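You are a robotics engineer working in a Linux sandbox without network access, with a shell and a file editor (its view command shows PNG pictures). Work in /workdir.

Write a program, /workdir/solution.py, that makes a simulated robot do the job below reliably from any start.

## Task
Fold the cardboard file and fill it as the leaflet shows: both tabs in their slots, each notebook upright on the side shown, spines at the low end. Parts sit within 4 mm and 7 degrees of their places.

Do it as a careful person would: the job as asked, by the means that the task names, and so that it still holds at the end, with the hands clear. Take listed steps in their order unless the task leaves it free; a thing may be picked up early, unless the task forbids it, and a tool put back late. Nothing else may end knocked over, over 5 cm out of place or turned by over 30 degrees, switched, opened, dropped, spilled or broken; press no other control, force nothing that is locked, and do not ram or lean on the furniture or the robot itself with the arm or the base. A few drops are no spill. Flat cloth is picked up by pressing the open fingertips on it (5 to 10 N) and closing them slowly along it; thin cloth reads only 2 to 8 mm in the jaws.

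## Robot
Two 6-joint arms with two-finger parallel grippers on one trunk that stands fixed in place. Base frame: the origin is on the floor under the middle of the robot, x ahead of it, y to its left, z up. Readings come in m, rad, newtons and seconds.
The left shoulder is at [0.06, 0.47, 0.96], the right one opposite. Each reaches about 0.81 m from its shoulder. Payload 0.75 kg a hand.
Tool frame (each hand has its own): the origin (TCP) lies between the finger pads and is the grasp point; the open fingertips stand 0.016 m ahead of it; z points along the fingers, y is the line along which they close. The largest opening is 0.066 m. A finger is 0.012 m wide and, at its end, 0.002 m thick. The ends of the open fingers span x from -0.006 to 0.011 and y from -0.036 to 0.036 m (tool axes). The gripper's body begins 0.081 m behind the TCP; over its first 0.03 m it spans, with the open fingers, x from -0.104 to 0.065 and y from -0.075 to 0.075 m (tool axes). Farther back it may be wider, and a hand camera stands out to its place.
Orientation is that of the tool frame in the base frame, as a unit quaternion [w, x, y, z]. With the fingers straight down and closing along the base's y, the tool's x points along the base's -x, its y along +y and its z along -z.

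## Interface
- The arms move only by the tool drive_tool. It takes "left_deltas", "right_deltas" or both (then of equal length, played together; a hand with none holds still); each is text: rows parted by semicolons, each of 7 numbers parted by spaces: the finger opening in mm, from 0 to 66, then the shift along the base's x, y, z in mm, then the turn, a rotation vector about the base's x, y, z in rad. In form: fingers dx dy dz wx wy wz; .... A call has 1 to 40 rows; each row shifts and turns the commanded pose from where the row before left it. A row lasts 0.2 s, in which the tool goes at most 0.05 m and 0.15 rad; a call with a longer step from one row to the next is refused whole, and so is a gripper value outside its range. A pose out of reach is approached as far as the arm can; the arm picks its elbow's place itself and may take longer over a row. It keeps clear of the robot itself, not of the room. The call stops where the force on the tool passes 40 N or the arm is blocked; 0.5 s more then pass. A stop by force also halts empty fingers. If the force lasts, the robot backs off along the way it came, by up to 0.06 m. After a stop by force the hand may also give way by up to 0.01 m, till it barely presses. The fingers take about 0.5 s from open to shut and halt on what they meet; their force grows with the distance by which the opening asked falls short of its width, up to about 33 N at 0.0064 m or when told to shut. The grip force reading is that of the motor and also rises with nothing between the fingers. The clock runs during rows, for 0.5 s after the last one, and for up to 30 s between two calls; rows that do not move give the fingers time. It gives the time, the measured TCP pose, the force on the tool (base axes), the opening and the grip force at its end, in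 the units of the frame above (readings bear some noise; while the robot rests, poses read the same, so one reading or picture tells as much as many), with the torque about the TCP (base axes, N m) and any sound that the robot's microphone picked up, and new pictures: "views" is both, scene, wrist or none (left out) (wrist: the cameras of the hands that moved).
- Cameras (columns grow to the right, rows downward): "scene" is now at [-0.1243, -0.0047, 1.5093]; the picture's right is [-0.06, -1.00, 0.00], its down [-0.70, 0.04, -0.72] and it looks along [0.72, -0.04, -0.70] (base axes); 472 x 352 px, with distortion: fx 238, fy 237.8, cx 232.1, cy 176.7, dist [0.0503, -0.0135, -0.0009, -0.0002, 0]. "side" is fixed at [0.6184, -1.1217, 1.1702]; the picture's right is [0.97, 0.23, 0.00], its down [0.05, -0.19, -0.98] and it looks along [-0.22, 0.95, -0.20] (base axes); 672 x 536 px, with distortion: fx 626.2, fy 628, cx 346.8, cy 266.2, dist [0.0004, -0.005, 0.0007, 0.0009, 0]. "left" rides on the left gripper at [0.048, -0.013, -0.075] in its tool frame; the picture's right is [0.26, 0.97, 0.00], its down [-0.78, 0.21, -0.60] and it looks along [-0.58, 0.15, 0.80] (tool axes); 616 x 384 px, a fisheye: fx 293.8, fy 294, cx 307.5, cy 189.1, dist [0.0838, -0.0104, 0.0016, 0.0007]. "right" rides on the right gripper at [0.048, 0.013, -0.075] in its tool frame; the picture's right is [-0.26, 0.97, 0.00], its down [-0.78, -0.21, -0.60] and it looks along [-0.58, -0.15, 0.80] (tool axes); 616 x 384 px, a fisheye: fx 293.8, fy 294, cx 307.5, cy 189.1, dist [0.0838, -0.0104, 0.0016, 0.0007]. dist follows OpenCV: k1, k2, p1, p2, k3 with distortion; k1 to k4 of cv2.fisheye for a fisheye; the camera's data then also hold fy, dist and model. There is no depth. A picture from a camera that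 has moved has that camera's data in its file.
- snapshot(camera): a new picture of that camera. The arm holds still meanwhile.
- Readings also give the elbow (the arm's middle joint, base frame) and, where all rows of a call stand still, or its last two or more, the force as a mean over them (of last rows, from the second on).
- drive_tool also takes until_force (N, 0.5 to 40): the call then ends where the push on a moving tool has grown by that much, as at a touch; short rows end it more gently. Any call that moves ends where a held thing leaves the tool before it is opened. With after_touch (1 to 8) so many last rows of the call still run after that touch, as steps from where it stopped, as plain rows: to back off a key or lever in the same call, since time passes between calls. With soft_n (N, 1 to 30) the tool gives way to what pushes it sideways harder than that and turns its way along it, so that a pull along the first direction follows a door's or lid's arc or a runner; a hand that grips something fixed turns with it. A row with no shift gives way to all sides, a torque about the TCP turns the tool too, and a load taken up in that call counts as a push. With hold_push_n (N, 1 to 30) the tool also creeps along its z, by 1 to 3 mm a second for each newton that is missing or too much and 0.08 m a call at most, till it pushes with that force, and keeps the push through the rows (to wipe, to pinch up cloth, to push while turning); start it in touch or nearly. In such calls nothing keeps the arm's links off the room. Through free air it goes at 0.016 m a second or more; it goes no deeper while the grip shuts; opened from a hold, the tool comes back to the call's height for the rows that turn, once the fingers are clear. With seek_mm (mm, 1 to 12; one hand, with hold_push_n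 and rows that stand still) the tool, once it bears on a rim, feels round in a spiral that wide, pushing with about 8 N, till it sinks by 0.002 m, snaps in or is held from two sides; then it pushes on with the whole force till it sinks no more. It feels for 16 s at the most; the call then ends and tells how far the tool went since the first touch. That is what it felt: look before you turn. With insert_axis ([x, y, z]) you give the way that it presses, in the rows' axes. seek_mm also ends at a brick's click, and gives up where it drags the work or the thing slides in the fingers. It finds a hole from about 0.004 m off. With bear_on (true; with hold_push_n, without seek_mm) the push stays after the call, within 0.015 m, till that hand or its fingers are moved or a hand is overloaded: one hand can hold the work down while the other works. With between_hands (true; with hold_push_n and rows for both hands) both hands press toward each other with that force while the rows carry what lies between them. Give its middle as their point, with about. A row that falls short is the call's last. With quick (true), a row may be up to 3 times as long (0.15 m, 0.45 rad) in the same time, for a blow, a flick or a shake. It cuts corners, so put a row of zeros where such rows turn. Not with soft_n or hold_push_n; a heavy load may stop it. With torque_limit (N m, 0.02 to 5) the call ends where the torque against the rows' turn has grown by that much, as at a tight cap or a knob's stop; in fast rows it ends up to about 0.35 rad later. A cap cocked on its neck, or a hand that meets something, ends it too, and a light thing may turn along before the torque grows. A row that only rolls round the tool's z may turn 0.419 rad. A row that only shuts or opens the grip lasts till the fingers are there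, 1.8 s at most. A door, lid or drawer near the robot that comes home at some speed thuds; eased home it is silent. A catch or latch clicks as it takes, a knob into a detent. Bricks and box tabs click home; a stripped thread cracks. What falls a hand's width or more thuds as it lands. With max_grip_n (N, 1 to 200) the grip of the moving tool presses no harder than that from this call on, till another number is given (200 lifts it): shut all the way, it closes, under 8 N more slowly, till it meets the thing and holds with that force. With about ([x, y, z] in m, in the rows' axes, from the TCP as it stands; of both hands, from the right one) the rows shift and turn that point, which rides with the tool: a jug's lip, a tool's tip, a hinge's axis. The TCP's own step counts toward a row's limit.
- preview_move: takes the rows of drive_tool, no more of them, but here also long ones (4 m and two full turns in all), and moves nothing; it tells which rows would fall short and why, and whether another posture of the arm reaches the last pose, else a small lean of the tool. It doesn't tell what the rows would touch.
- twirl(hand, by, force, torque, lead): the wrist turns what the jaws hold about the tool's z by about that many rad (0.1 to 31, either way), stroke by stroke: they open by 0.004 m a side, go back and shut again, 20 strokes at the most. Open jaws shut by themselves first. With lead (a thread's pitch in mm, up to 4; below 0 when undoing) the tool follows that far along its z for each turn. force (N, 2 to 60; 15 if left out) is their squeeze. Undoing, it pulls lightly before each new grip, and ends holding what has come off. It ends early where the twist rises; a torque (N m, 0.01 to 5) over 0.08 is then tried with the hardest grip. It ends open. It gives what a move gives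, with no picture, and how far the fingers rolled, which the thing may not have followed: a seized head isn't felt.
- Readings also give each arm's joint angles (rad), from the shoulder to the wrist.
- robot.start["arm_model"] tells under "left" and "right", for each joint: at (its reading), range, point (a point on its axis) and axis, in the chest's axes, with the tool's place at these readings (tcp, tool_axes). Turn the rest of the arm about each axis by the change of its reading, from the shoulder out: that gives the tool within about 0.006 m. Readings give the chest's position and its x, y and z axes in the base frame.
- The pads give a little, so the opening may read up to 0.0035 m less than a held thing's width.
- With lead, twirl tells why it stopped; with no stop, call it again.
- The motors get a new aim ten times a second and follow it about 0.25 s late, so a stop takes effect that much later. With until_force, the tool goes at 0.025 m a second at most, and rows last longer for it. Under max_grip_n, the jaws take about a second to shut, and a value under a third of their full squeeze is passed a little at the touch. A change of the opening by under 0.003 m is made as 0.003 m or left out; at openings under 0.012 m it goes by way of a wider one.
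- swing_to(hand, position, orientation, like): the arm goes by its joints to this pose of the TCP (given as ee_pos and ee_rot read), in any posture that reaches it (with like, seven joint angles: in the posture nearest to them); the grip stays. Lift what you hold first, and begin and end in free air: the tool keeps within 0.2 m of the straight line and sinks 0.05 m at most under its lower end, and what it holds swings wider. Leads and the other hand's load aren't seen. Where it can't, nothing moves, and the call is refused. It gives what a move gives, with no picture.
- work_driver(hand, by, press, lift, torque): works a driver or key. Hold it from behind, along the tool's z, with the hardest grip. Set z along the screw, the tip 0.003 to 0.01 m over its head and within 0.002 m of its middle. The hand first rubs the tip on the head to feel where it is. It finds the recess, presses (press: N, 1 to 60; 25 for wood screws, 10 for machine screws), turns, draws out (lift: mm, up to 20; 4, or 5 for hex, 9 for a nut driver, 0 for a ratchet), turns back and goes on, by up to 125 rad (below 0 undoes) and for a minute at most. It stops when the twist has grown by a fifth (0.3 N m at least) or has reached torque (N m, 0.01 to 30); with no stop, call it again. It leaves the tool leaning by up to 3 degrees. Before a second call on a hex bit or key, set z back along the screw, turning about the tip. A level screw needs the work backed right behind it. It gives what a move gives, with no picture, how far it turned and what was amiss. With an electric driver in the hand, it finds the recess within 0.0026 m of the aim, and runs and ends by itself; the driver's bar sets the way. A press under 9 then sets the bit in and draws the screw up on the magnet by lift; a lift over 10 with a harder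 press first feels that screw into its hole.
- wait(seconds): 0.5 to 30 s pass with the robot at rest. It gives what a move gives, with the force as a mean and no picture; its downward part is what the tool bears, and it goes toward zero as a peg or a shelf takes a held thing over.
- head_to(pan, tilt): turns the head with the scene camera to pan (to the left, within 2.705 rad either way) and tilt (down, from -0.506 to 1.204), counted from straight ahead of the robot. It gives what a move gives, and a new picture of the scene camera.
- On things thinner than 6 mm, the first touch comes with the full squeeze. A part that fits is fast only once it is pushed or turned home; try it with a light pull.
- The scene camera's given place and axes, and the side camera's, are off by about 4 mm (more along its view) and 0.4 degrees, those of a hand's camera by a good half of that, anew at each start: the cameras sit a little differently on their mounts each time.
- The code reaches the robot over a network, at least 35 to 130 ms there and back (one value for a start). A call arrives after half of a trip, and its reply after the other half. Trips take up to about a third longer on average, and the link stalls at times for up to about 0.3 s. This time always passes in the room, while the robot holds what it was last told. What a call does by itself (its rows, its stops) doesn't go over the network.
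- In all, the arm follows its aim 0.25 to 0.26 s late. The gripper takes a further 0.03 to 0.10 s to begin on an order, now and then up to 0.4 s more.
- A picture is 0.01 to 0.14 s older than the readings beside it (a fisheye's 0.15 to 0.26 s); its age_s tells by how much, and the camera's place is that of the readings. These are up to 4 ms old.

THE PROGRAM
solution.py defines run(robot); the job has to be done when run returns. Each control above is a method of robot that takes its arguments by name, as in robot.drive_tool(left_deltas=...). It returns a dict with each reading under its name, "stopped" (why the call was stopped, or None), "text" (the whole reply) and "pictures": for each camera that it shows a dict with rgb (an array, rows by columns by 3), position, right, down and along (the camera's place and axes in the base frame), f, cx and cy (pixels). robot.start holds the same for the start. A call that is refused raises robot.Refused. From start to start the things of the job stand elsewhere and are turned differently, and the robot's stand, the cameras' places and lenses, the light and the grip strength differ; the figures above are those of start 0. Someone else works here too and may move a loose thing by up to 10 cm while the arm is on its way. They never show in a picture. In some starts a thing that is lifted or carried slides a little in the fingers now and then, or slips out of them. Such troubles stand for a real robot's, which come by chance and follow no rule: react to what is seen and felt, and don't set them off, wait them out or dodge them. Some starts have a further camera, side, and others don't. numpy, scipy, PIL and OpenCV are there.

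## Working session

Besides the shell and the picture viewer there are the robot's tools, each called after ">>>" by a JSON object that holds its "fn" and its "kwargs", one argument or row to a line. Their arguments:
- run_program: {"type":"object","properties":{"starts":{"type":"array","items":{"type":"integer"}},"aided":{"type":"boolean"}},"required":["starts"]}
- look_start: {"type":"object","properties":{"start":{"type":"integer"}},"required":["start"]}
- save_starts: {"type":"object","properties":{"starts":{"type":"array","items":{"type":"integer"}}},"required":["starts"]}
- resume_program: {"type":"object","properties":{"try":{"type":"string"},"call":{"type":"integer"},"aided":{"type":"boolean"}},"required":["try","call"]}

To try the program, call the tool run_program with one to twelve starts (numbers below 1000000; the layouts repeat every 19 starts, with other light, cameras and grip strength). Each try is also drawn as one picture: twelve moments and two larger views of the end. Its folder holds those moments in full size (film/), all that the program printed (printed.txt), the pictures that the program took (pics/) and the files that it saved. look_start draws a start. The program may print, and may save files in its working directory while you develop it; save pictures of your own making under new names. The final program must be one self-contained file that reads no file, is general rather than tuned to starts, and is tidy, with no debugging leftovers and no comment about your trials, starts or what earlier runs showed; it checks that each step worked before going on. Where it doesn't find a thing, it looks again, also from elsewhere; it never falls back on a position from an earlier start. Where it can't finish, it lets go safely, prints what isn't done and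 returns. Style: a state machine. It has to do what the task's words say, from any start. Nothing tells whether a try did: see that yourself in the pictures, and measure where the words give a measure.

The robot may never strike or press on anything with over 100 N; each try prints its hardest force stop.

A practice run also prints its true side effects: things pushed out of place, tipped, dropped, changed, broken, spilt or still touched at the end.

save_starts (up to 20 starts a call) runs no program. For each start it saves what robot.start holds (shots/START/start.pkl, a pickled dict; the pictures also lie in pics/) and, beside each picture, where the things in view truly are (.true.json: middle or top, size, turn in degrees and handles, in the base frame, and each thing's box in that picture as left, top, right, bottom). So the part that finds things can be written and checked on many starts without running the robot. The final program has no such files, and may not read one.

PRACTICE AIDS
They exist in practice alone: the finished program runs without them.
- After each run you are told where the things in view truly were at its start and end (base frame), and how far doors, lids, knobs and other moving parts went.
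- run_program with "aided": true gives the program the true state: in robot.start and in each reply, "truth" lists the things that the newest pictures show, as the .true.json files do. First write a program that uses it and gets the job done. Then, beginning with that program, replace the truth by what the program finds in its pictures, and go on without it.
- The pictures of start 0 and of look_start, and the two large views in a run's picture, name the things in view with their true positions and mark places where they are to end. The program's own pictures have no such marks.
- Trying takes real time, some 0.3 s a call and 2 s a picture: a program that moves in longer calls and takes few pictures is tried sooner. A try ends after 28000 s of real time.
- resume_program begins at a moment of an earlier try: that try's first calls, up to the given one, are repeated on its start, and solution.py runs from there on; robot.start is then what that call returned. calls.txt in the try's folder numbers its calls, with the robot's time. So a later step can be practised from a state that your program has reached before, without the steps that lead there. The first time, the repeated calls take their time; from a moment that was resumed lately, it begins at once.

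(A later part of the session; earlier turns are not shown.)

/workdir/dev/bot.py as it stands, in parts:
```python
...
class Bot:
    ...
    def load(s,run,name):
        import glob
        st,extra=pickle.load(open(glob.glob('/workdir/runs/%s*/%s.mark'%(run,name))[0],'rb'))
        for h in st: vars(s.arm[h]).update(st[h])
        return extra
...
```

View /workdir/start0/pics/000_scene.png

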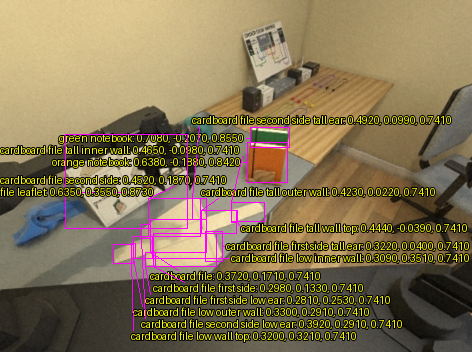

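```bash
cd /workdir; ls runs; ls pics | head; cat shots/5/pics/*scene*.true.json | head -c 6000
```

```text
002_start3
003_start5
004_start13
004_start17
004_start5
005_start5
006_start5
007_start5
008_start5
009_start5
010_start5
011_start5
012_start5
013_start5
014_start5
015_start5
016_start5
017_start5
018_start5
019_start5
020_start5
021_start5
022_start5
023_start5
024_start5
025_start5
026_start5
027_start5
028_start5
029_start5
030_start5
031_start5
032_start5
033_start5
034_start5
035_start5
036_start5
037_start5
038_start5
039_start5
{"time_s": 0.0, "things": [{"name": "cardboard file", "centre": [0.419, 0.108, 0.741], "size": [0.194, 0.063, 0.003], "yaw": -96.0, "tilt": 0, "foot_top_z": [0.74, 0.743], "box": [136, 174, 185, 196]}, {"name": "orange notebook", "centre": [0.377, -0.295, 0.842], "size": [0.15, 0.022, 0.185], "yaw": -5.0, "tilt": 0, "foot_top_z": [0.75, 0.935], "box": [249, 121, 270, 181]}, {"name": "green notebook", "centre": [0.371, -0.367, 0.855], "size": [0.155, 0.024, 0.21], "yaw": -5.0, "tilt": 0, "foot_top_z": [0.75, 0.96], "box": [266, 112, 291, 177]}, {"name": "cardboard file first side", "centre": [0.337, 0.104, 0.741], "moves": "turns", "axis": [0.1, 0.99, 0.0], "pivot": [0.388, 0.111, 0.741], "now": -0.0, "shut_open": [90.0, 0.0], "box": [136, 186, 188, 215]}, {"name": "cardboard file first side tall ear", "centre": [0.319, 0.01, 0.741], "handles": [[0.319, 0.004, 0.741]], "moves": "turns", "axis": [-0.99, 0.1, 0.0], "pivot": [0.317, 0.024, 0.741], "now": 0.0, "shut_open": [90.0, 0.0], "box": [185, 185, 194, 212]}, {"name": "cardboard file tall outer wall", "centre": [0.403, -0.049, 0.741], "moves": "turns", "axis": [-0.99, 0.1, 0.0], "pivot": [0.409, 0.011, 0.741], "now": 0.0, "shut_open": [90.0, 0.0], "box": [184, 169, 215, 186]}, {"name":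 "notebook rack", "centre": [0.374, -0.331, 0.775], "size": [0.124, 0.164, 0.07], "yaw": -95.0, "tilt": 0, "foot_top_z": [0.74, 0.81], "box": [245, 150, 284, 184]}, {"name": "cardboard file second side", "centre": [0.499, 0.088, 0.741], "moves": "turns", "axis": [-0.1, -0.99, 0.0], "pivot": [0.451, 0.105, 0.741], "now": -0.0, "shut_open": [90.0, 0.0], "box": [137, 153, 183, 182]}, {"name": "cardboard file first side low ear", "centre": [0.372, 0.22, 0.741], "handles": [[0.374, 0.226, 0.741]], "moves": "turns", "axis": [0.99, -0.1, 0.0], "pivot": [0.368, 0.207, 0.741], "now": 0.0, "shut_open": [90.0, 0.0], "box": [129, 196, 136, 208]}, {"name": "cardboard file second side tall ear", "centre": [0.498, -0.008, 0.741], "handles": [[0.496, -0.014, 0.741]], "moves": "turns", "axis": [-0.99, 0.1, 0.0], "pivot": [0.502, 0.005, 0.741], "now": 0.0, "shut_open": [90.0, 0.0], "box": [181, 153, 190, 174]}, {"name": "cardboard file tall wall top", "centre": [0.397, -0.113, 0.741], "moves": "turns", "axis": [-0.99, 0.1, 0.0], "pivot": [0.397, -0.109, 0.741], "now": -0.0, "shut_open": [90.0, 0.0]}, {"name": "cardboard file low outer wall", "centre": [0.432, 0.234, 0.741], "moves": "turns", "axis": [0.99, -0.1, 0.0], "pivot": [0.429, 0.205, 0.741], "now": 0.0, "shut_open": [90.0, 0.0], "box": [120, 182, 136, 198]}, {"name": "cardboard file tall inner wall", "centre": [0.391, -0.175, 0.741], "handles": [[0.385, -0.228, 0.741]], "moves": "turns", "axis": [-0.99, 0.1, 0.0], "pivot": [0.397, -0.116, 0.741], "now": -0.0, "shut_open": [90.0, 0.0], "box": [213, 165, 243, 180]}, {"name": "cardboard file second side low ear", "centre": [0.488, 0.209, 0.741], "handles": [[0.487, 0.215, 0.741]], "moves": "turns", "axis": [0.99, -0.1, 0.0], "pivot": [0.49, 0.195, 0.741], "now": 0.0, "shut_open": [90.0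, 0.0], "box": [130, 171, 137, 182]}, {"name": "cardboard file low wall top", "centre": [0.435, 0.266, 0.741], "moves": "turns", "axis": [0.99, -0.1, 0.0], "pivot": [0.435, 0.262, 0.741], "now": -0.0, "shut_open": [90.0, 0.0], "box": [119, 185, 121, 198]}, {"name": "cardboard file low inner wall", "centre": [0.438, 0.297, 0.741], "handles": [[0.44, 0.318, 0.741]], "moves": "turns", "axis": [0.99, -0.1, 0.0], "pivot": [0.435, 0.269, 0.741], "now": -0.0, "shut_open": [90.0, 0.0], "box": [103, 185, 120, 200]}]}
```

```bash
cd /workdir; ls pics/ start0/pics; ls runs/029_start5 runs/029_start5/film | head -40; cat runs/029_start5/solution.py; cat runs/029_start5/out.txt; python3 - <<'E'
import json
d=json.load(open('/workdir/shots/5/pics/'+[f for f in __import__('os').listdir('/workdir/shots/5/pics') if 'scene' in f and 'true' in f][0]))
for t in d['things'][17:]: print(t)
print([k for k in d if k!='things'])
E
```

```text
pics/:

start0/pics:
000_left.json
000_left.png
000_right.json
000_right.png
000_scene.json
000_scene.png
000_side.json
000_side.png
runs/029_start5:
calls.txt
film
film.png
open.mark
out.txt
pics
printed.txt
shut.mark
solution.py

runs/029_start5/film:
00_303s.png
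01_303s.png
02_321s.png
03_321s.png
04_321s.png
05_338s.png
06_338s.png
07_358s.png
08_358s.png
09_358s.png
10_363s.png
11_363s.png
import sys; sys.path.insert(0,'/workdir/dev')
from plan import *
def run(robot):
    b=Bot(robot,OFF5); L,R=b.L,b.R
    b.load('028','open'); F,a=show(b,'begin'); X=FLIP if (F[:3,0]@L.aim()[:3,1])<0 else np.eye(4)
    def jaws(xo,xi,z): return tool(F,((xo+xi)/2,0,z),(0,0,-1),(1,0,0))
    for xo,xi,z in ((-104,-66,17),(-103,-60,9),(-101,-62,6),(-100,-70,6),(-99,-78,6),(-99,-85,6)):
        L.move(jaws(xo,xi,z)@X,op=xi-xo,v=0.004); show(b,'pinch %d'%xi); b.pr(local(F,L.pose()))
    L.grip(0); F,a=show(b,'shut'); b.mark('shut'); b.snap('left')
    L.grip(20); show(b,'open'); L.grip(50); show(b,'open'); b.mark('open')
begin {'liw': 19, 'low': 81, 'lwt': 138, 'fsle': 82, 'ssle': 81, 'fs': 37, 'ss': 38} [406. 272. 740.] [-90.  -0.   0.] op 29.9 [ 0.5 -1.1  2.6]
pinch -66 {'liw': 18, 'low': 81, 'lwt': 132, 'fsle': 82, 'ssle': 81, 'fs': 37, 'ss': 38} [406. 272. 740.] [-90.   0.   0.] op 38.1 [-0.4  0.7  2.3]
[-84.11  -0.72  16.03]
pinch -60 {'liw': 17, 'low': 92, 'lwt': 130, 'fsle': 92, 'ssle': 92, 'fs': 37, 'ss': 38} [407. 272. 740.] [-90.   0.   0.] op 42.8 [-4.8  4.   2.4]
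[-80.34   1.44   9.46]
pinch -62 {'liw': 18, 'low': 88, 'lwt': 131, 'fsle': 88, 'ssle': 88, 'fs': 37, 'ss': 38} [408. 273. 740.] [-91.  -0.   0.] op 39.1 [-3.3  1.8  3.1]
[-79.6    2.35   6.71]
pinch -70 {'liw': 67, 'low': 84, 'lwt': 99, 'fsle': 83, 'ssle': 83, 'fs': 37, 'ss': 38} [408. 269. 740.] [-90.  -0.   0.] op 25.2 [ 6.8 -1.5  1.7]
[-83.86   2.22   6.58]
pinch -78 {'liw': 82, 'low': 83, 'lwt': 89, 'fsle': 83, 'ssle': 83, 'fs': 37, 'ss': 38} [407. 271. 740.] [-90.  -0.  -0.] op 19.4 [ 3.8 -2.8 -2.1]
[-87.89   1.18   6.02]
  TEXT ['heard: click', 'stopped in row 1 (left hand): the held thing left the tool; the commanded pose is now the measured one']
pinch -85 {'liw': 95, 'low': 81, 'lwt': 84, 'fsle': 81, 'ssle': 81, 'fs': 37, 'ss': 38} [407. 269. 740.] [-90.  -0.   0.] op 13.6 [-0.7  0.4 -0.2]
[-90.94   0.74   5.94]
shut {'liw': 97, 'low': 88, 'lwt': 84, 'fsle': 88, 'ssle': 88, 'fs': 37, 'ss': 38} [408. 269. 740.] [-90.   0.  -0.] op 8.2 [-0.5  0.  -0.1]
MARK shut 17 359.6
open {'liw': 95, 'low': 80, 'lwt': 84, 'fsle': 80, 'ssle': 80, 'fs': 37, 'ss': 38} [408. 269. 740.] [-90.  -0.  -0.] op 20.4 [-1.4  0.4  0.6]
open {'liw': 95, 'low': 80, 'lwt': 84, 'fsle': 80, 'ssle': 80, 'fs': 37, 'ss': 38} [408. 269. 740.] [-90.  -0.  -0.] op 50.3 [0.6 0.  0.5]
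MARK open 23 362.8
['time_s']
```

```bash
cd /workdir; for r in 012 013 014 015 016; do echo "== $r"; cat runs/${r}_start5/solution.py | tail -n +3; cat runs/${r}_start5/out.txt | cut -c1-170; done
```

```text
== 012
def run(robot):
    b=Bot(robot,OFF5); L,R=b.L,b.R
    F=b.load('009','held')['F']; b.angles(); F=trueF(b); L.open=0
    up=np.array([0,0,1.])
    P=lambda x,y,z,az=0,p=48:tool(F,(x,y,z),dirv(az,p),up)
    L.swing(P(-160,-60,40)); L.move(P(-170,-60,15),P(-160,0,12))
    def arc(a,r=42):
        p=pt(hinge((-97.4,0,1.5),(0,1,0),a),(-97.4-r,0,-2)); return P(*p,0,48+max(0,a-50)*0.4)
    for a,t,n in ((130,0,1),(130,30,1),(130,0,6),(145,0,1),(160,0,1),(160,30,1),(175,0,1)):
        for k in range(n):
            L.move(*[arc(x) for x in np.linspace(40,a,8)],v=0.01)
            if k==n-1: b.angles('push %d %d %d'%(a,t,n)); b.pr(L.err(),L.force(),L.q())
            if t: b.wait(t)
            L.move(*[arc(x) for x in np.linspace(a,40,8)],v=0.01)
        b.angles('   back')
    b.wait(30); b.angles('30s')
 {'lwt': 6, 'liw': 10, 'low': 42} ([0.417, 0.074, 0.741], -95.0, 0)
  TEXT ['left hand out of reach, approached as far as the arm can: row 11 (row 11: joint 6 at its end (1 is at the shoulder); short by 0.004 m and 0.035 rad)']
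push 130 0 1 {'lwt': 6, 'low': 87, 'liw': 10} ([0.415, 0.074, 0.741], -95.0, 0)
[ -4.14  34.92   3.94 -16.29   3.51  -1.32] [-1.8  1.7 -3.7] [0.52 0.56 1.79 0.6  0.74 3.05]
   back {'liw': 10, 'lwt': 6, 'low': 44} ([0.415, 0.074, 0.741], -95.0, 0)
push 130 30 1 {'lwt': 4, 'liw': 10, 'low': 93} ([0.415, 0.074, 0.741], -95.0, 0)
[ -2.7   28.89  23.45 -17.73   2.35  -1.76] [-6.9  3.5  7.7] [0.52 0.52 1.79 0.61 0.75 3.05]
   back {'liw': 10, 'lwt': 4, 'low': 52} ([0.416, 0.074, 0.741], -95.0, 0)
push 130 0 6 {'lwt': 4, 'liw': 10, 'low': 91} ([0.417, 0.074, 0.741], -95.0, 0)
[ -2.69  31.17  19.05 -17.31   2.1   -1.48] [-4.6  4.9  2.1] [0.52 0.52 1.8  0.61 0.74 3.05]
   back {'liw': 10, 'lwt': 4, 'low': 52} ([0.417, 0.074, 0.741], -95.0, 0)
  TEXT ['left hand out of reach, approached as far as the arm can: row 14 (row 14: joint 6 at its end (1 is at the shoulder); short by 0.005 m and 0.052 rad)']
push 145 0 1 {'lwt': 4, 'liw': 10, 'low': 91} ([0.417, 0.074, 0.741], -95.0, 0)
[ -1.73  40.9   24.23 -22.68   2.62  -2.13] [-5.5  4.5  2.2] [0.52 0.53 1.8  0.6  0.74 3.06]
   back {'liw': 10, 'lwt': 4, 'low': 52} ([0.417, 0.074, 0.741], -95.0, 0)
  TEXT ['left hand out of reach, approached as far as the arm can: row 37 (row 37: the arm would meet the other arm; short by 0.001 m and 0.052 rad)']
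  TEXT ['left hand out of reach, approached as far as the arm can: row 1 (row 1: the arm would meet the other arm; short by 0.002 m and 0.105 rad)']
push 160 0 1 {'lwt': 8, 'low': 110, 'liw': 13} ([0.409, 0.074, 0.741], -94.0, 0)
[-3.79 44.85 24.05 21.17  7.8  45.57] [-0.6  0.2  1.1] [ 0.73  0.89  1.11 -0.1   1.55  1.44]
  TEXT ['left hand out of reach, approached as far as the arm can: row 27 (row 27: joint 6 at its end (1 is at the shoulder); short by 0.009 m and 0.07 rad)']
   back {'lwt': 6, 'low': 61, 'liw': 10} ([0.41, 0.074, 0.741], -94.0, 0)
  TEXT ['left hand out of reach, approached as far as the arm can: row 7 (row 7: joint 6 at its end (1 is at the shoulder); short by 0.007 m and 0.07 rad)']
push 160 30 1 {'liw': 10, 'lwt': 6, 'low': 93} ([0.41, 0.074, 0.741], -94.0, 0)
[  5.25  46.19  54.22   4.09  40.67 155.17] [-6.2  2.6  1. ] [0.48 0.54 1.71 0.63 0.9  2.73]
  TEXT ['left hand out of reach, approached as far as the arm can: row 7 (row 7: joint 6 at its end (1 is at the shoulder); short by 0.001 m and 0.087 rad)']
   back {'lwt': 5, 'low': 61, 'liw': 10} ([0.41, 0.074, 0.741], -94.0, 0)
  TEXT ['left hand out of reach, approached as far as the arm can: row 6 (row 6: joint 6 at its end (1 is at the shoulder); short by 0.005 m and 0.035 rad)']
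  TEXT ['left hand out of reach, approached as far as the arm can: row 1 (row 1: joint 6 at its end (1 is at the shoulder); short by 0.002 m and 0.052 rad)']
push 175 0 1 {'lwt': 5, 'low': 87, 'liw': 10} ([0.41, 0.074, 0.741], -94.0, 0)
[  11.36   56.27   41.23    2.93  -34.19 -164.33] [ 7.1 -2.7 -3.8] [0.51 0.49 1.91 0.81 0.54 3.06]
  TEXT ['left hand out of reach, approached as far as the arm can: row 35 (row 35: the arm would meet the other arm; short by 0.001 m and 0.087 rad)']
   back {'lwt': 18, 'liw': 25, 'low': 63} ([0.408, 0.074, 0.742], -91.0, 0)
30s {'lwt': 15, 'liw': 21, 'low': 66} ([0.408, 0.074, 0.741], -91.0, 0)
== 013
def run(robot):
    b=Bot(robot,OFF5); L,R=b.L,b.R
    F=b.load('009','held')['F']; b.angles(); F=trueF(b); L.open=0
    def arc(a,r=42):
        p=pt(hinge((-97.4,0,1.5),(0,1,0),a),(-97.4-r,0,-2)); return P(*p,0,48+max(0,a-50)*0.45)
    P=lambda x,y,z,az=0,p=48:tool(F,(x,y,z),dirv(az,p),(0,0,1) if p<80 else (1,0,0))
    o=options('left',[P(-160,-60,40),P(-170,-60,15),P(-160,0,12)]+[arc(x) for x in range(40,170,10)]); b.pr(o)
    if o[0][1]: P0=P; P=lambda *a:P0(*a)@FLIP
    L.swing(P(-160,-60,40),o[0][2]); L.move(P(-170,-60,15),P(-160,0,12))
    for a,t,n in ((90,0,1),(90,0,5),(90,10,1),(90,30,1),(90,60,1),(90,180,1),(120,0,1),(120,30,1),(135,0,1),(150,0,1),(165,0,1)):
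        for k in range(n):
            L.move(*[arc(x) for x in np.linspace(40,a,8)],v=0.01)
            if k==n-1: b.angles('push %d %d %d'%(a,t,n)); b.pr(L.err(),L.force())
            for i in range(0,t,30): b.wait(min(t,30))
            L.move(*[arc(x) for x in np.linspace(a,40,8)],v=0.01)
        b.angles('   back')
 {'lwt': 6, 'liw': 10, 'low': 42} ([0.417, 0.074, 0.741], -95.0, 0)
[(0.42, 1, array([ 0.28,  0.47,  2.16,  1.19,  0.79, -0.81]))]
push 90 0 1 {'lwt': 6, 'low': 89, 'liw': 10} ([0.417, 0.074, 0.742], -95.0, 0)
[ 0.79  0.84 -1.67  0.1  -0.07 -0.13] [-3.7  2.9 -1.7]
   back {'lwt': 6, 'low': 52, 'liw': 10} ([0.417, 0.074, 0.741], -95.0, 0)
push 90 0 5 {'lwt': 6, 'low': 88, 'liw': 10} ([0.415, 0.074, 0.742], -95.0, 0)
[ 0.46  2.06 -1.96  0.09  0.25  0.29] [-3.3  3.2 -1.7]
   back {'lwt': 6, 'low': 51, 'liw': 10} ([0.415, 0.074, 0.741], -95.0, 0)
push 90 10 1 {'lwt': 6, 'low': 87, 'liw': 10} ([0.414, 0.074, 0.741], -95.0, 0)
[ 0.01  2.68 -2.22  0.06  0.16  0.1 ] [-2.8  2.8 -2. ]
   back {'lwt': 6, 'low': 51, 'liw': 10} ([0.413, 0.074, 0.741], -95.0, 0)
push 90 30 1 {'lwt': 6, 'low': 87, 'liw': 10} ([0.414, 0.074, 0.742], -95.0, 0)
[-0.66  2.71 -2.43  0.17  0.04  0.04] [-4.9  3.3 -1.9]
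   back {'lwt': 6, 'low': 51, 'liw': 10} ([0.414, 0.074, 0.742], -95.0, 0)
push 90 60 1 {'lwt': 6, 'low': 87, 'liw': 10} ([0.414, 0.074, 0.741], -95.0, 0)
[-0.05  2.76 -1.99  0.13  0.1   0.17] [-2.9  2.5 -1.7]
   back {'lwt': 6, 'low': 51, 'liw': 10} ([0.413, 0.074, 0.742], -95.0, 0)
push 90 180 1 {'lwt': 6, 'low': 86, 'liw': 10} ([0.414, 0.074, 0.742], -95.0, 0)
[ 0.54  2.78 -0.94 -0.12  0.21  0.28] [-3.7  2.6 -1. ]
   back {'lwt': 6, 'low': 50, 'liw': 10} ([0.413, 0.073, 0.741], -95.0, 0)
push 120 0 1 {'lwt': 6, 'low': 110, 'liw': 10} ([0.414, 0.073, 0.741], -95.0, 0)
[ 4.34  6.95  2.43 -0.03 -0.36  0.55] [-5.4 10.7  3.4]
   back {'lwt': 6, 'low': 56, 'liw': 10} ([0.414, 0.073, 0.741], -95.0, 0)
push 120 30 1 {'lwt': 6, 'low': 111, 'liw': 10} ([0.415, 0.073, 0.741], -95.0, 0)
[ 3.79  6.63  1.89 -0.03 -0.25  0.55] [-5.9  9.6  3.9]
   back {'lwt': 6, 'low': 63, 'liw': 10} ([0.415, 0.073, 0.741], -95.0, 0)
push 135 0 1 {'lwt': 6, 'low': 102, 'liw': 10} ([0.421, 0.071, 0.741], -96.0, 0)
[18.19 21.59 10.71 -0.89 -1.27  0.99] [-4.1 28.5 12.9]
   back {'lwt': 6, 'low': 63, 'liw': 10} ([0.416, 0.071, 0.741], -95.0, 0)
  TEXT ['left hand out of reach, approached as far as the arm can: row 14 (row 14: the arm would meet the other arm; short by 0.006 m and 0.052 rad)']
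push 150 0 1 {'lwt': 6, 'low': 100, 'liw': 10} ([0.423, 0.07, 0.741], -96.0, 0)
[20.55 30.82 19.75 -7.13 -0.72  0.93] [-0.8 20.6 12.6]
   back {'lwt': 6, 'liw': 10, 'low': 63} ([0.417, 0.07, 0.741], -95.0, 0)
  TEXT ['left hand out of reach, approached as far as the arm can: row 14 (row 14: the arm would meet the other arm; short by 0.004 m and 0.035 rad)']
push 165 0 1 {'lwt': 6, 'low': 99, 'liw': 10} ([0.424, 0.068, 0.741], -96.0, 0)
[ 20.45  38.    29.57 -14.11  -0.39   1.09] [-3.6 28.3 13.7]
   back {'lwt': 6, 'liw': 10, 'low': 63} ([0.419, 0.069, 0.741], -95.0, 0)
== 014
def run(robot):
    b=Bot(robot,OFF5); L,R=b.L,b.R
    b.angles(); F=trueF(b)
    P=lambda x,y,z:tool(F,(x,y,z),dirv(180,85),(0,1,0))
    o=options('left',[P(-185,0,60),P(-185,0,0)]); b.pr(o)
    if o[0][1]: P0=P; P=lambda *a:P0(*a)@FLIP
    L.swing(P(-185,0,60),o[0][2]); L.move(P(-185,0,10),op=66)
    z=touch(b,L,lambda z:P(-185,0,z),8,F); L.move(P(-185,0,z-1.5)); L.grip(0,max_grip_n=25); b.pr(b.last['left_opening'],b.last['left_grasp_force'])
    b.angles('pinched'); b.mark('pinched',F=F,z=z,G=P(-185,0,z)); G=P(-185,0,z)
    for dz in (10,25,50,80,0):
        L.move(T(p=(0,0,dz/1000))@G,v=0.008); b.angles('lift %d'%dz); b.pr(b.last['left_opening'],L.force())
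    for s in (1,-1):
        for a in (15,30,40):
            L.move(*[F@hinge((0,-31.5*s,0),(s,0,0),x)@inv(F)@G for x in (a-10,a)],w=0.05); b.angles('roll %d'%(a*s)); b.pr(b.last['left_opening'],L.err())
        L.move(*[F@hinge((0,-31.5*s,0),(s,0,0),x)@inv(F)@G for x in (20,0)],w=0.07); b.angles('back')
    L.grip(66); L.move(P(-185,0,60)); b.angles('free')
 {} ([0.419, 0.108, 0.741], -96.0, 0)
[(0.62, 0, array([ 0.48,  0.47,  1.77, -0.1 ,  0.94, -1.13])), (0.62, 1, array([ 0.48,  0.47,  1.77, -0.1 ,  0.94,  2.01])), (0.01, 0, array([ 0.48,  0.47,  1.77,  3.04, 
touch left cmd 0.5 meas [-187.06    0.29    2.24] contact cmd 2.52225382549285 [ 0.5 -0.1 10.7]
0.0534 22.9
pinched {} ([0.419, 0.108, 0.742], -96.0, 0)
MARK pinched 12 9.9
lift 10 {'liw': -1, 'ss': 1, 'tow': 1} ([0.416, 0.108, 0.745], -96.0, 2)
0.0534 [ 5.3 -2.5 -4.5]
lift 25 {'liw': -2, 'lwt': -2, 'ss': 1, 'twt': 1, 'tow': 3} ([0.418, 0.107, 0.752], -96.0, 4)
0.0534 [-0.8  1.1 -4.9]
lift 50 {'liw': -4, 'lwt': -4, 'ss': 1, 'tiw': 2, 'twt': 2, 'tow': 4} ([0.418, 0.108, 0.767], -96.0, 8)
0.0534 [-0.4  0.8 -4.9]
lift 80 {'liw': -6, 'lwt': -5, 'low': -1, 'ss': 1, 'tiw': 2, 'twt': 2, 'tow': 4} ([0.419, 0.109, 0.789], -96.0, 12)
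0.0534 [-1.7  0.4 -5.2]
lift 0 {'ss': 1, 'tiw': 1, 'twt': 1} ([0.419, 0.108, 0.742], -95.0, 0)
0.0534 [ 1.9 -0.7  3.1]
roll 15 {'liw': 4, 'lwt': 3, 'low': -5, 'fs': 2, 'ss': 1, 'tiw': 1, 'twt': 1, 'tow': -1} ([0.411, 0.108, 0.77], -97.0, 16)
0.0534 [ 0.42  0.66 -0.37 -0.2  -0.13  0.24]
roll 30 {'liw': 7, 'lwt': 5, 'low': -9, 'fs': 4, 'ss': 1, 'tiw': 1, 'twt': 1, 'tow': -1} ([0.39, 0.114, 0.798], -101.0, 31)
0.0534 [ 0.51  0.27  1.85 -0.07 -0.08  0.71]
roll 40 {'liw': 9, 'lwt': 6, 'low': -9, 'fs': 4, 'ss': 1, 'tiw': 1, 'twt': 1, 'tow': -1} ([0.372, 0.124, 0.816], -105.0, 41)
0.0534 [ 2.37 -0.56  3.21 -0.76 -0.3   0.87]
back {'liw': -2, 'lwt': -2, 'fs': 1, 'ss': 1, 'tiw': 1} ([0.42, 0.106, 0.745], -95.0, 1)
roll -15 {'liw': 4, 'lwt': 3, 'low': -4, 'fs': 1, 'ss': 2, 'tiw': 1, 'tow': -1} ([0.428, 0.105, 0.773], -94.0, 17)
0.0534 [-0.22 -1.21  2.29 -0.15 -0.33 -0.11]
roll -30 {'liw': 7, 'lwt': 5, 'low': -9, 'fs': 1, 'ss': 4, 'tiw': 1, 'tow': -1} ([0.451, 0.109, 0.804], -89.0, 34)
0.0534 [ 0.43 -1.23  3.05 -0.26  0.02 -0.45]
roll -40 {'liw': 7, 'lwt': 5, 'low': -9, 'fs': 1, 'ss': 4, 'tiw': 1, 'tow': -1} ([0.474, 0.113, 0.822], -83.0, 45)
0.0537 [ 0.44 -1.39  4.46 -0.61 -0.22 -0.44]
back {'liw': -1, 'lwt': -1, 'fs': 1, 'ss': 1, 'tiw': 1} ([0.417, 0.106, 0.743], -96.0, 1)
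free {'fs': 1, 'ss': 1} ([0.417, 0.106, 0.741], -96.0, 0)
== 015
def run(robot):
    b=Bot(robot,OFF5); L,R=b.L,b.R
    e=b.load('014','pinched'); F=e['F']; G0=inv(F)@e['G']
    W=T(Rz(np.radians(-90)),(0.37,0.27,0.74))
    L.move(T(p=(0,0,0.005))@F@G0,T(p=(0,0,0.005))@W@G0,v=0.015); show(b,'dragged')
    for dz,a in ((60,0),(60,-20),(60,-35),(30,-35),(2,0)):
        L.move(T(p=(0,0,dz/1000))@W@hinge((-185,0,0),(0,1,0),a)@G0,v=0.01,w=0.06); show(b,'lift %d %d'%(dz,a))
    for a in (5,10,15,18):
        L.move(W@frame('liw',dict(low=a,lwt=a,liw=a))@G0,v=0.01,w=0.06); show(b,'curl %d'%a)
    L.move(W@frame('liw',dict(low=8,lwt=8,liw=8))@G0,v=0.01,w=0.06); L.grip(66); L.move(T(p=(0,0,0.06))@L.aim()); show(b,'free'); b.mark('curled')
dragged {'liw': -1, 'low': 1} [367. 267. 741.] [-90.   1.  -0.] op 53.4 [ 6.4 -0.5 -3.4]
lift 60 0 {'liw': -5, 'lwt': -4, 'tow': 3, 'tiw': 2, 'twt': 2} [369. 268. 773.] [-90.   9.  -0.] op 53.4 [-0.9 -1.  -4.5]
lift 60 -20 {'liw': -9, 'lwt': -8, 'low': -3, 'tow': 3, 'tiw': 2, 'twt': 2} [370. 271. 780.] [-90.  10.  -0.] op 53.4 [-5.7 -1.7  0.1]
lift 60 -35 {'liw': -8, 'lwt': -8, 'low': -3, 'tow': 3, 'tiw': 2, 'twt': 2} [370. 272. 780.] [-90.  10.   0.] op 53.7 [-4.1 -1.2  0.6]
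lift 30 -35 {'liw': -6, 'lwt': -6, 'low': -2, 'tow': 4, 'tiw': 1, 'twt': 2} [370. 271. 758.] [-89.   7.  -0.] op 53.7 [1.7 0.5 1.7]
lift 2 0 {'liw': 3, 'lwt': 1, 'tiw': 1} [370. 267. 740.] [-90.   0.   0.] op 53.4 [-6.2  0.7  2.1]
curl 5 {'liw': 6, 'lwt': 6, 'low': 3, 'tiw': 1} [369. 266. 740.] [-90.  -0.  -0.] op 53.4 [-4.5  2.   2.5]
curl 10 {'liw': 8, 'lwt': 8, 'low': 7, 'tiw': 1} [369. 265. 741.] [-90.   1.  -0.] op 53.4 [-4.8  2.7  1.7]
curl 15 {'liw': 8, 'lwt': 8, 'low': 8, 'tow': 2} [370. 262. 745.] [-90.   2.  -0.] op 53.4 [-4.6  2.9  3.1]
curl 18 {'liw': 5, 'lwt': 6, 'low': 12, 'tow': 2} [368. 258. 745.] [-90.   3.  -0.] op 53.4 [-3.5  2.9  2.7]
free {} [366. 264. 740.] [-90.   0.   0.] op 65.6 [-1.5 -0.2 -5. ]
MARK curled 26 34.6
== 016
def run(robot):
    b=Bot(robot,OFF5); L,R=b.L,b.R
    b.load('009','held'); R.press((0,0,0)); R.move(up(R.aim(),200)); R.swing(T(DOWN,(0.3,-0.55,1.1)))
    F,a=show(b,'begin'); W=T(Rz(np.radians(-90)),(0.37,0.24,0.74))
    g=G((-133,0,1.5),(1,0,0)); P=lambda F,h:F@frame('low',dict(low=h))@g
    roll=lambda s,x:W@hinge((0,-31.5*s,0),(s,0,0),x)
    X=start(b,L,[up(back(P(F,48),90),30),P(F,48),P(W,60),P(roll(1,45),60),P(W,60),P(roll(-1,45),60)]); g=g@X
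    L.move(back(P(F,48),90),P(F,48),op=45); show(b,'around'); L.grip(0,max_grip_n=200); show(b,'grip')
    L.move(P(W,60)); show(b,'moved'); b.mark('wall',g=g,W=W)
    for s in (1,-1):
        for x in (20,45):
            L.move(*[P(roll(s,y),60) for y in (x-10,x)],w=0.06); show(b,'roll %d'%(s*x))
        L.move(P(roll(s,20),60),P(W,60),w=0.08); show(b,'back')
    L.move(P(W,48)); L.grip(45); L.move(back(P(W,48),90)); show(b,'free'); b.mark('free')
begin {'lwt': 6, 'liw': 10, 'low': 42} [417.  74. 740.] [-95.   0.   0.] op 0.0 [ 4.1 -1.2 -3.8]
opts [(0.27, 1), (0.25, 0)]
around {'lwt': 6, 'liw': 10, 'low': 43} [420.  74. 740.] [-96.   0.  -0.] op 44.5 [-6.   2.   2.8]
grip {'lwt': 3, 'liw': 7, 'low': 45} [421.  74. 740.] [-96.   0.  -0.] op 2.0 [-6.9  3.7  8.9]
moved {'lwt': 2, 'liw': 6, 'low': 59} [373. 240. 740.] [-91.   0.  -0.] op 2.0 [ 5.  -1.2 -0.2]
MARK wall 13 143.4
roll 20 {'lwt': 2, 'liw': 6, 'low': 60, 'fs': 17, 'tow': -1} [372. 243. 752.] [-89.  -0.  18.] op 2.0 [ 6.2  1.2 -0.7]
roll 45 {'lwt': 2, 'liw': 6, 'low': 60, 'fs': 41, 'tow': -1} [360. 242. 764.] [-90.  -0.  42.] op 2.0 [ 4.4 -1.3  6.2]
back {'lwt': 2, 'liw': 6, 'low': 59, 'fs': 17} [373. 241. 740.] [-91.  -0.  -0.] op 2.0 [-6.3  0.6  7.9]
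roll -20 {'lwt': 2, 'liw': 6, 'low': 59, 'fs': 17, 'ss': 19} [375. 240. 750.] [-91.  -0. -19.] op 2.0 [-7.2  0.2  7.7]
roll -45 {'lwt': 2, 'liw': 6, 'low': 58, 'fs': 17, 'ss': 44} [381. 240. 763.] [-91.  -0. -44.] op 2.0 [-7.6  3.1 11.2]
back {'lwt': 2, 'liw': 6, 'low': 59, 'ssle': 1, 'fs': 17, 'ss': 18} [376. 240. 740.] [-90.  -0.   0.] op 1.7 [6.4 1.  2.2]
free {'lwt': 3, 'liw': 7, 'low': 42, 'ssle': 1, 'fs': 17, 'ss': 18} [376. 240. 740.] [-90.   0.   0.] op 44.9 [-0.8 -1.1 -5.1]
MARK free 30 162.4
```

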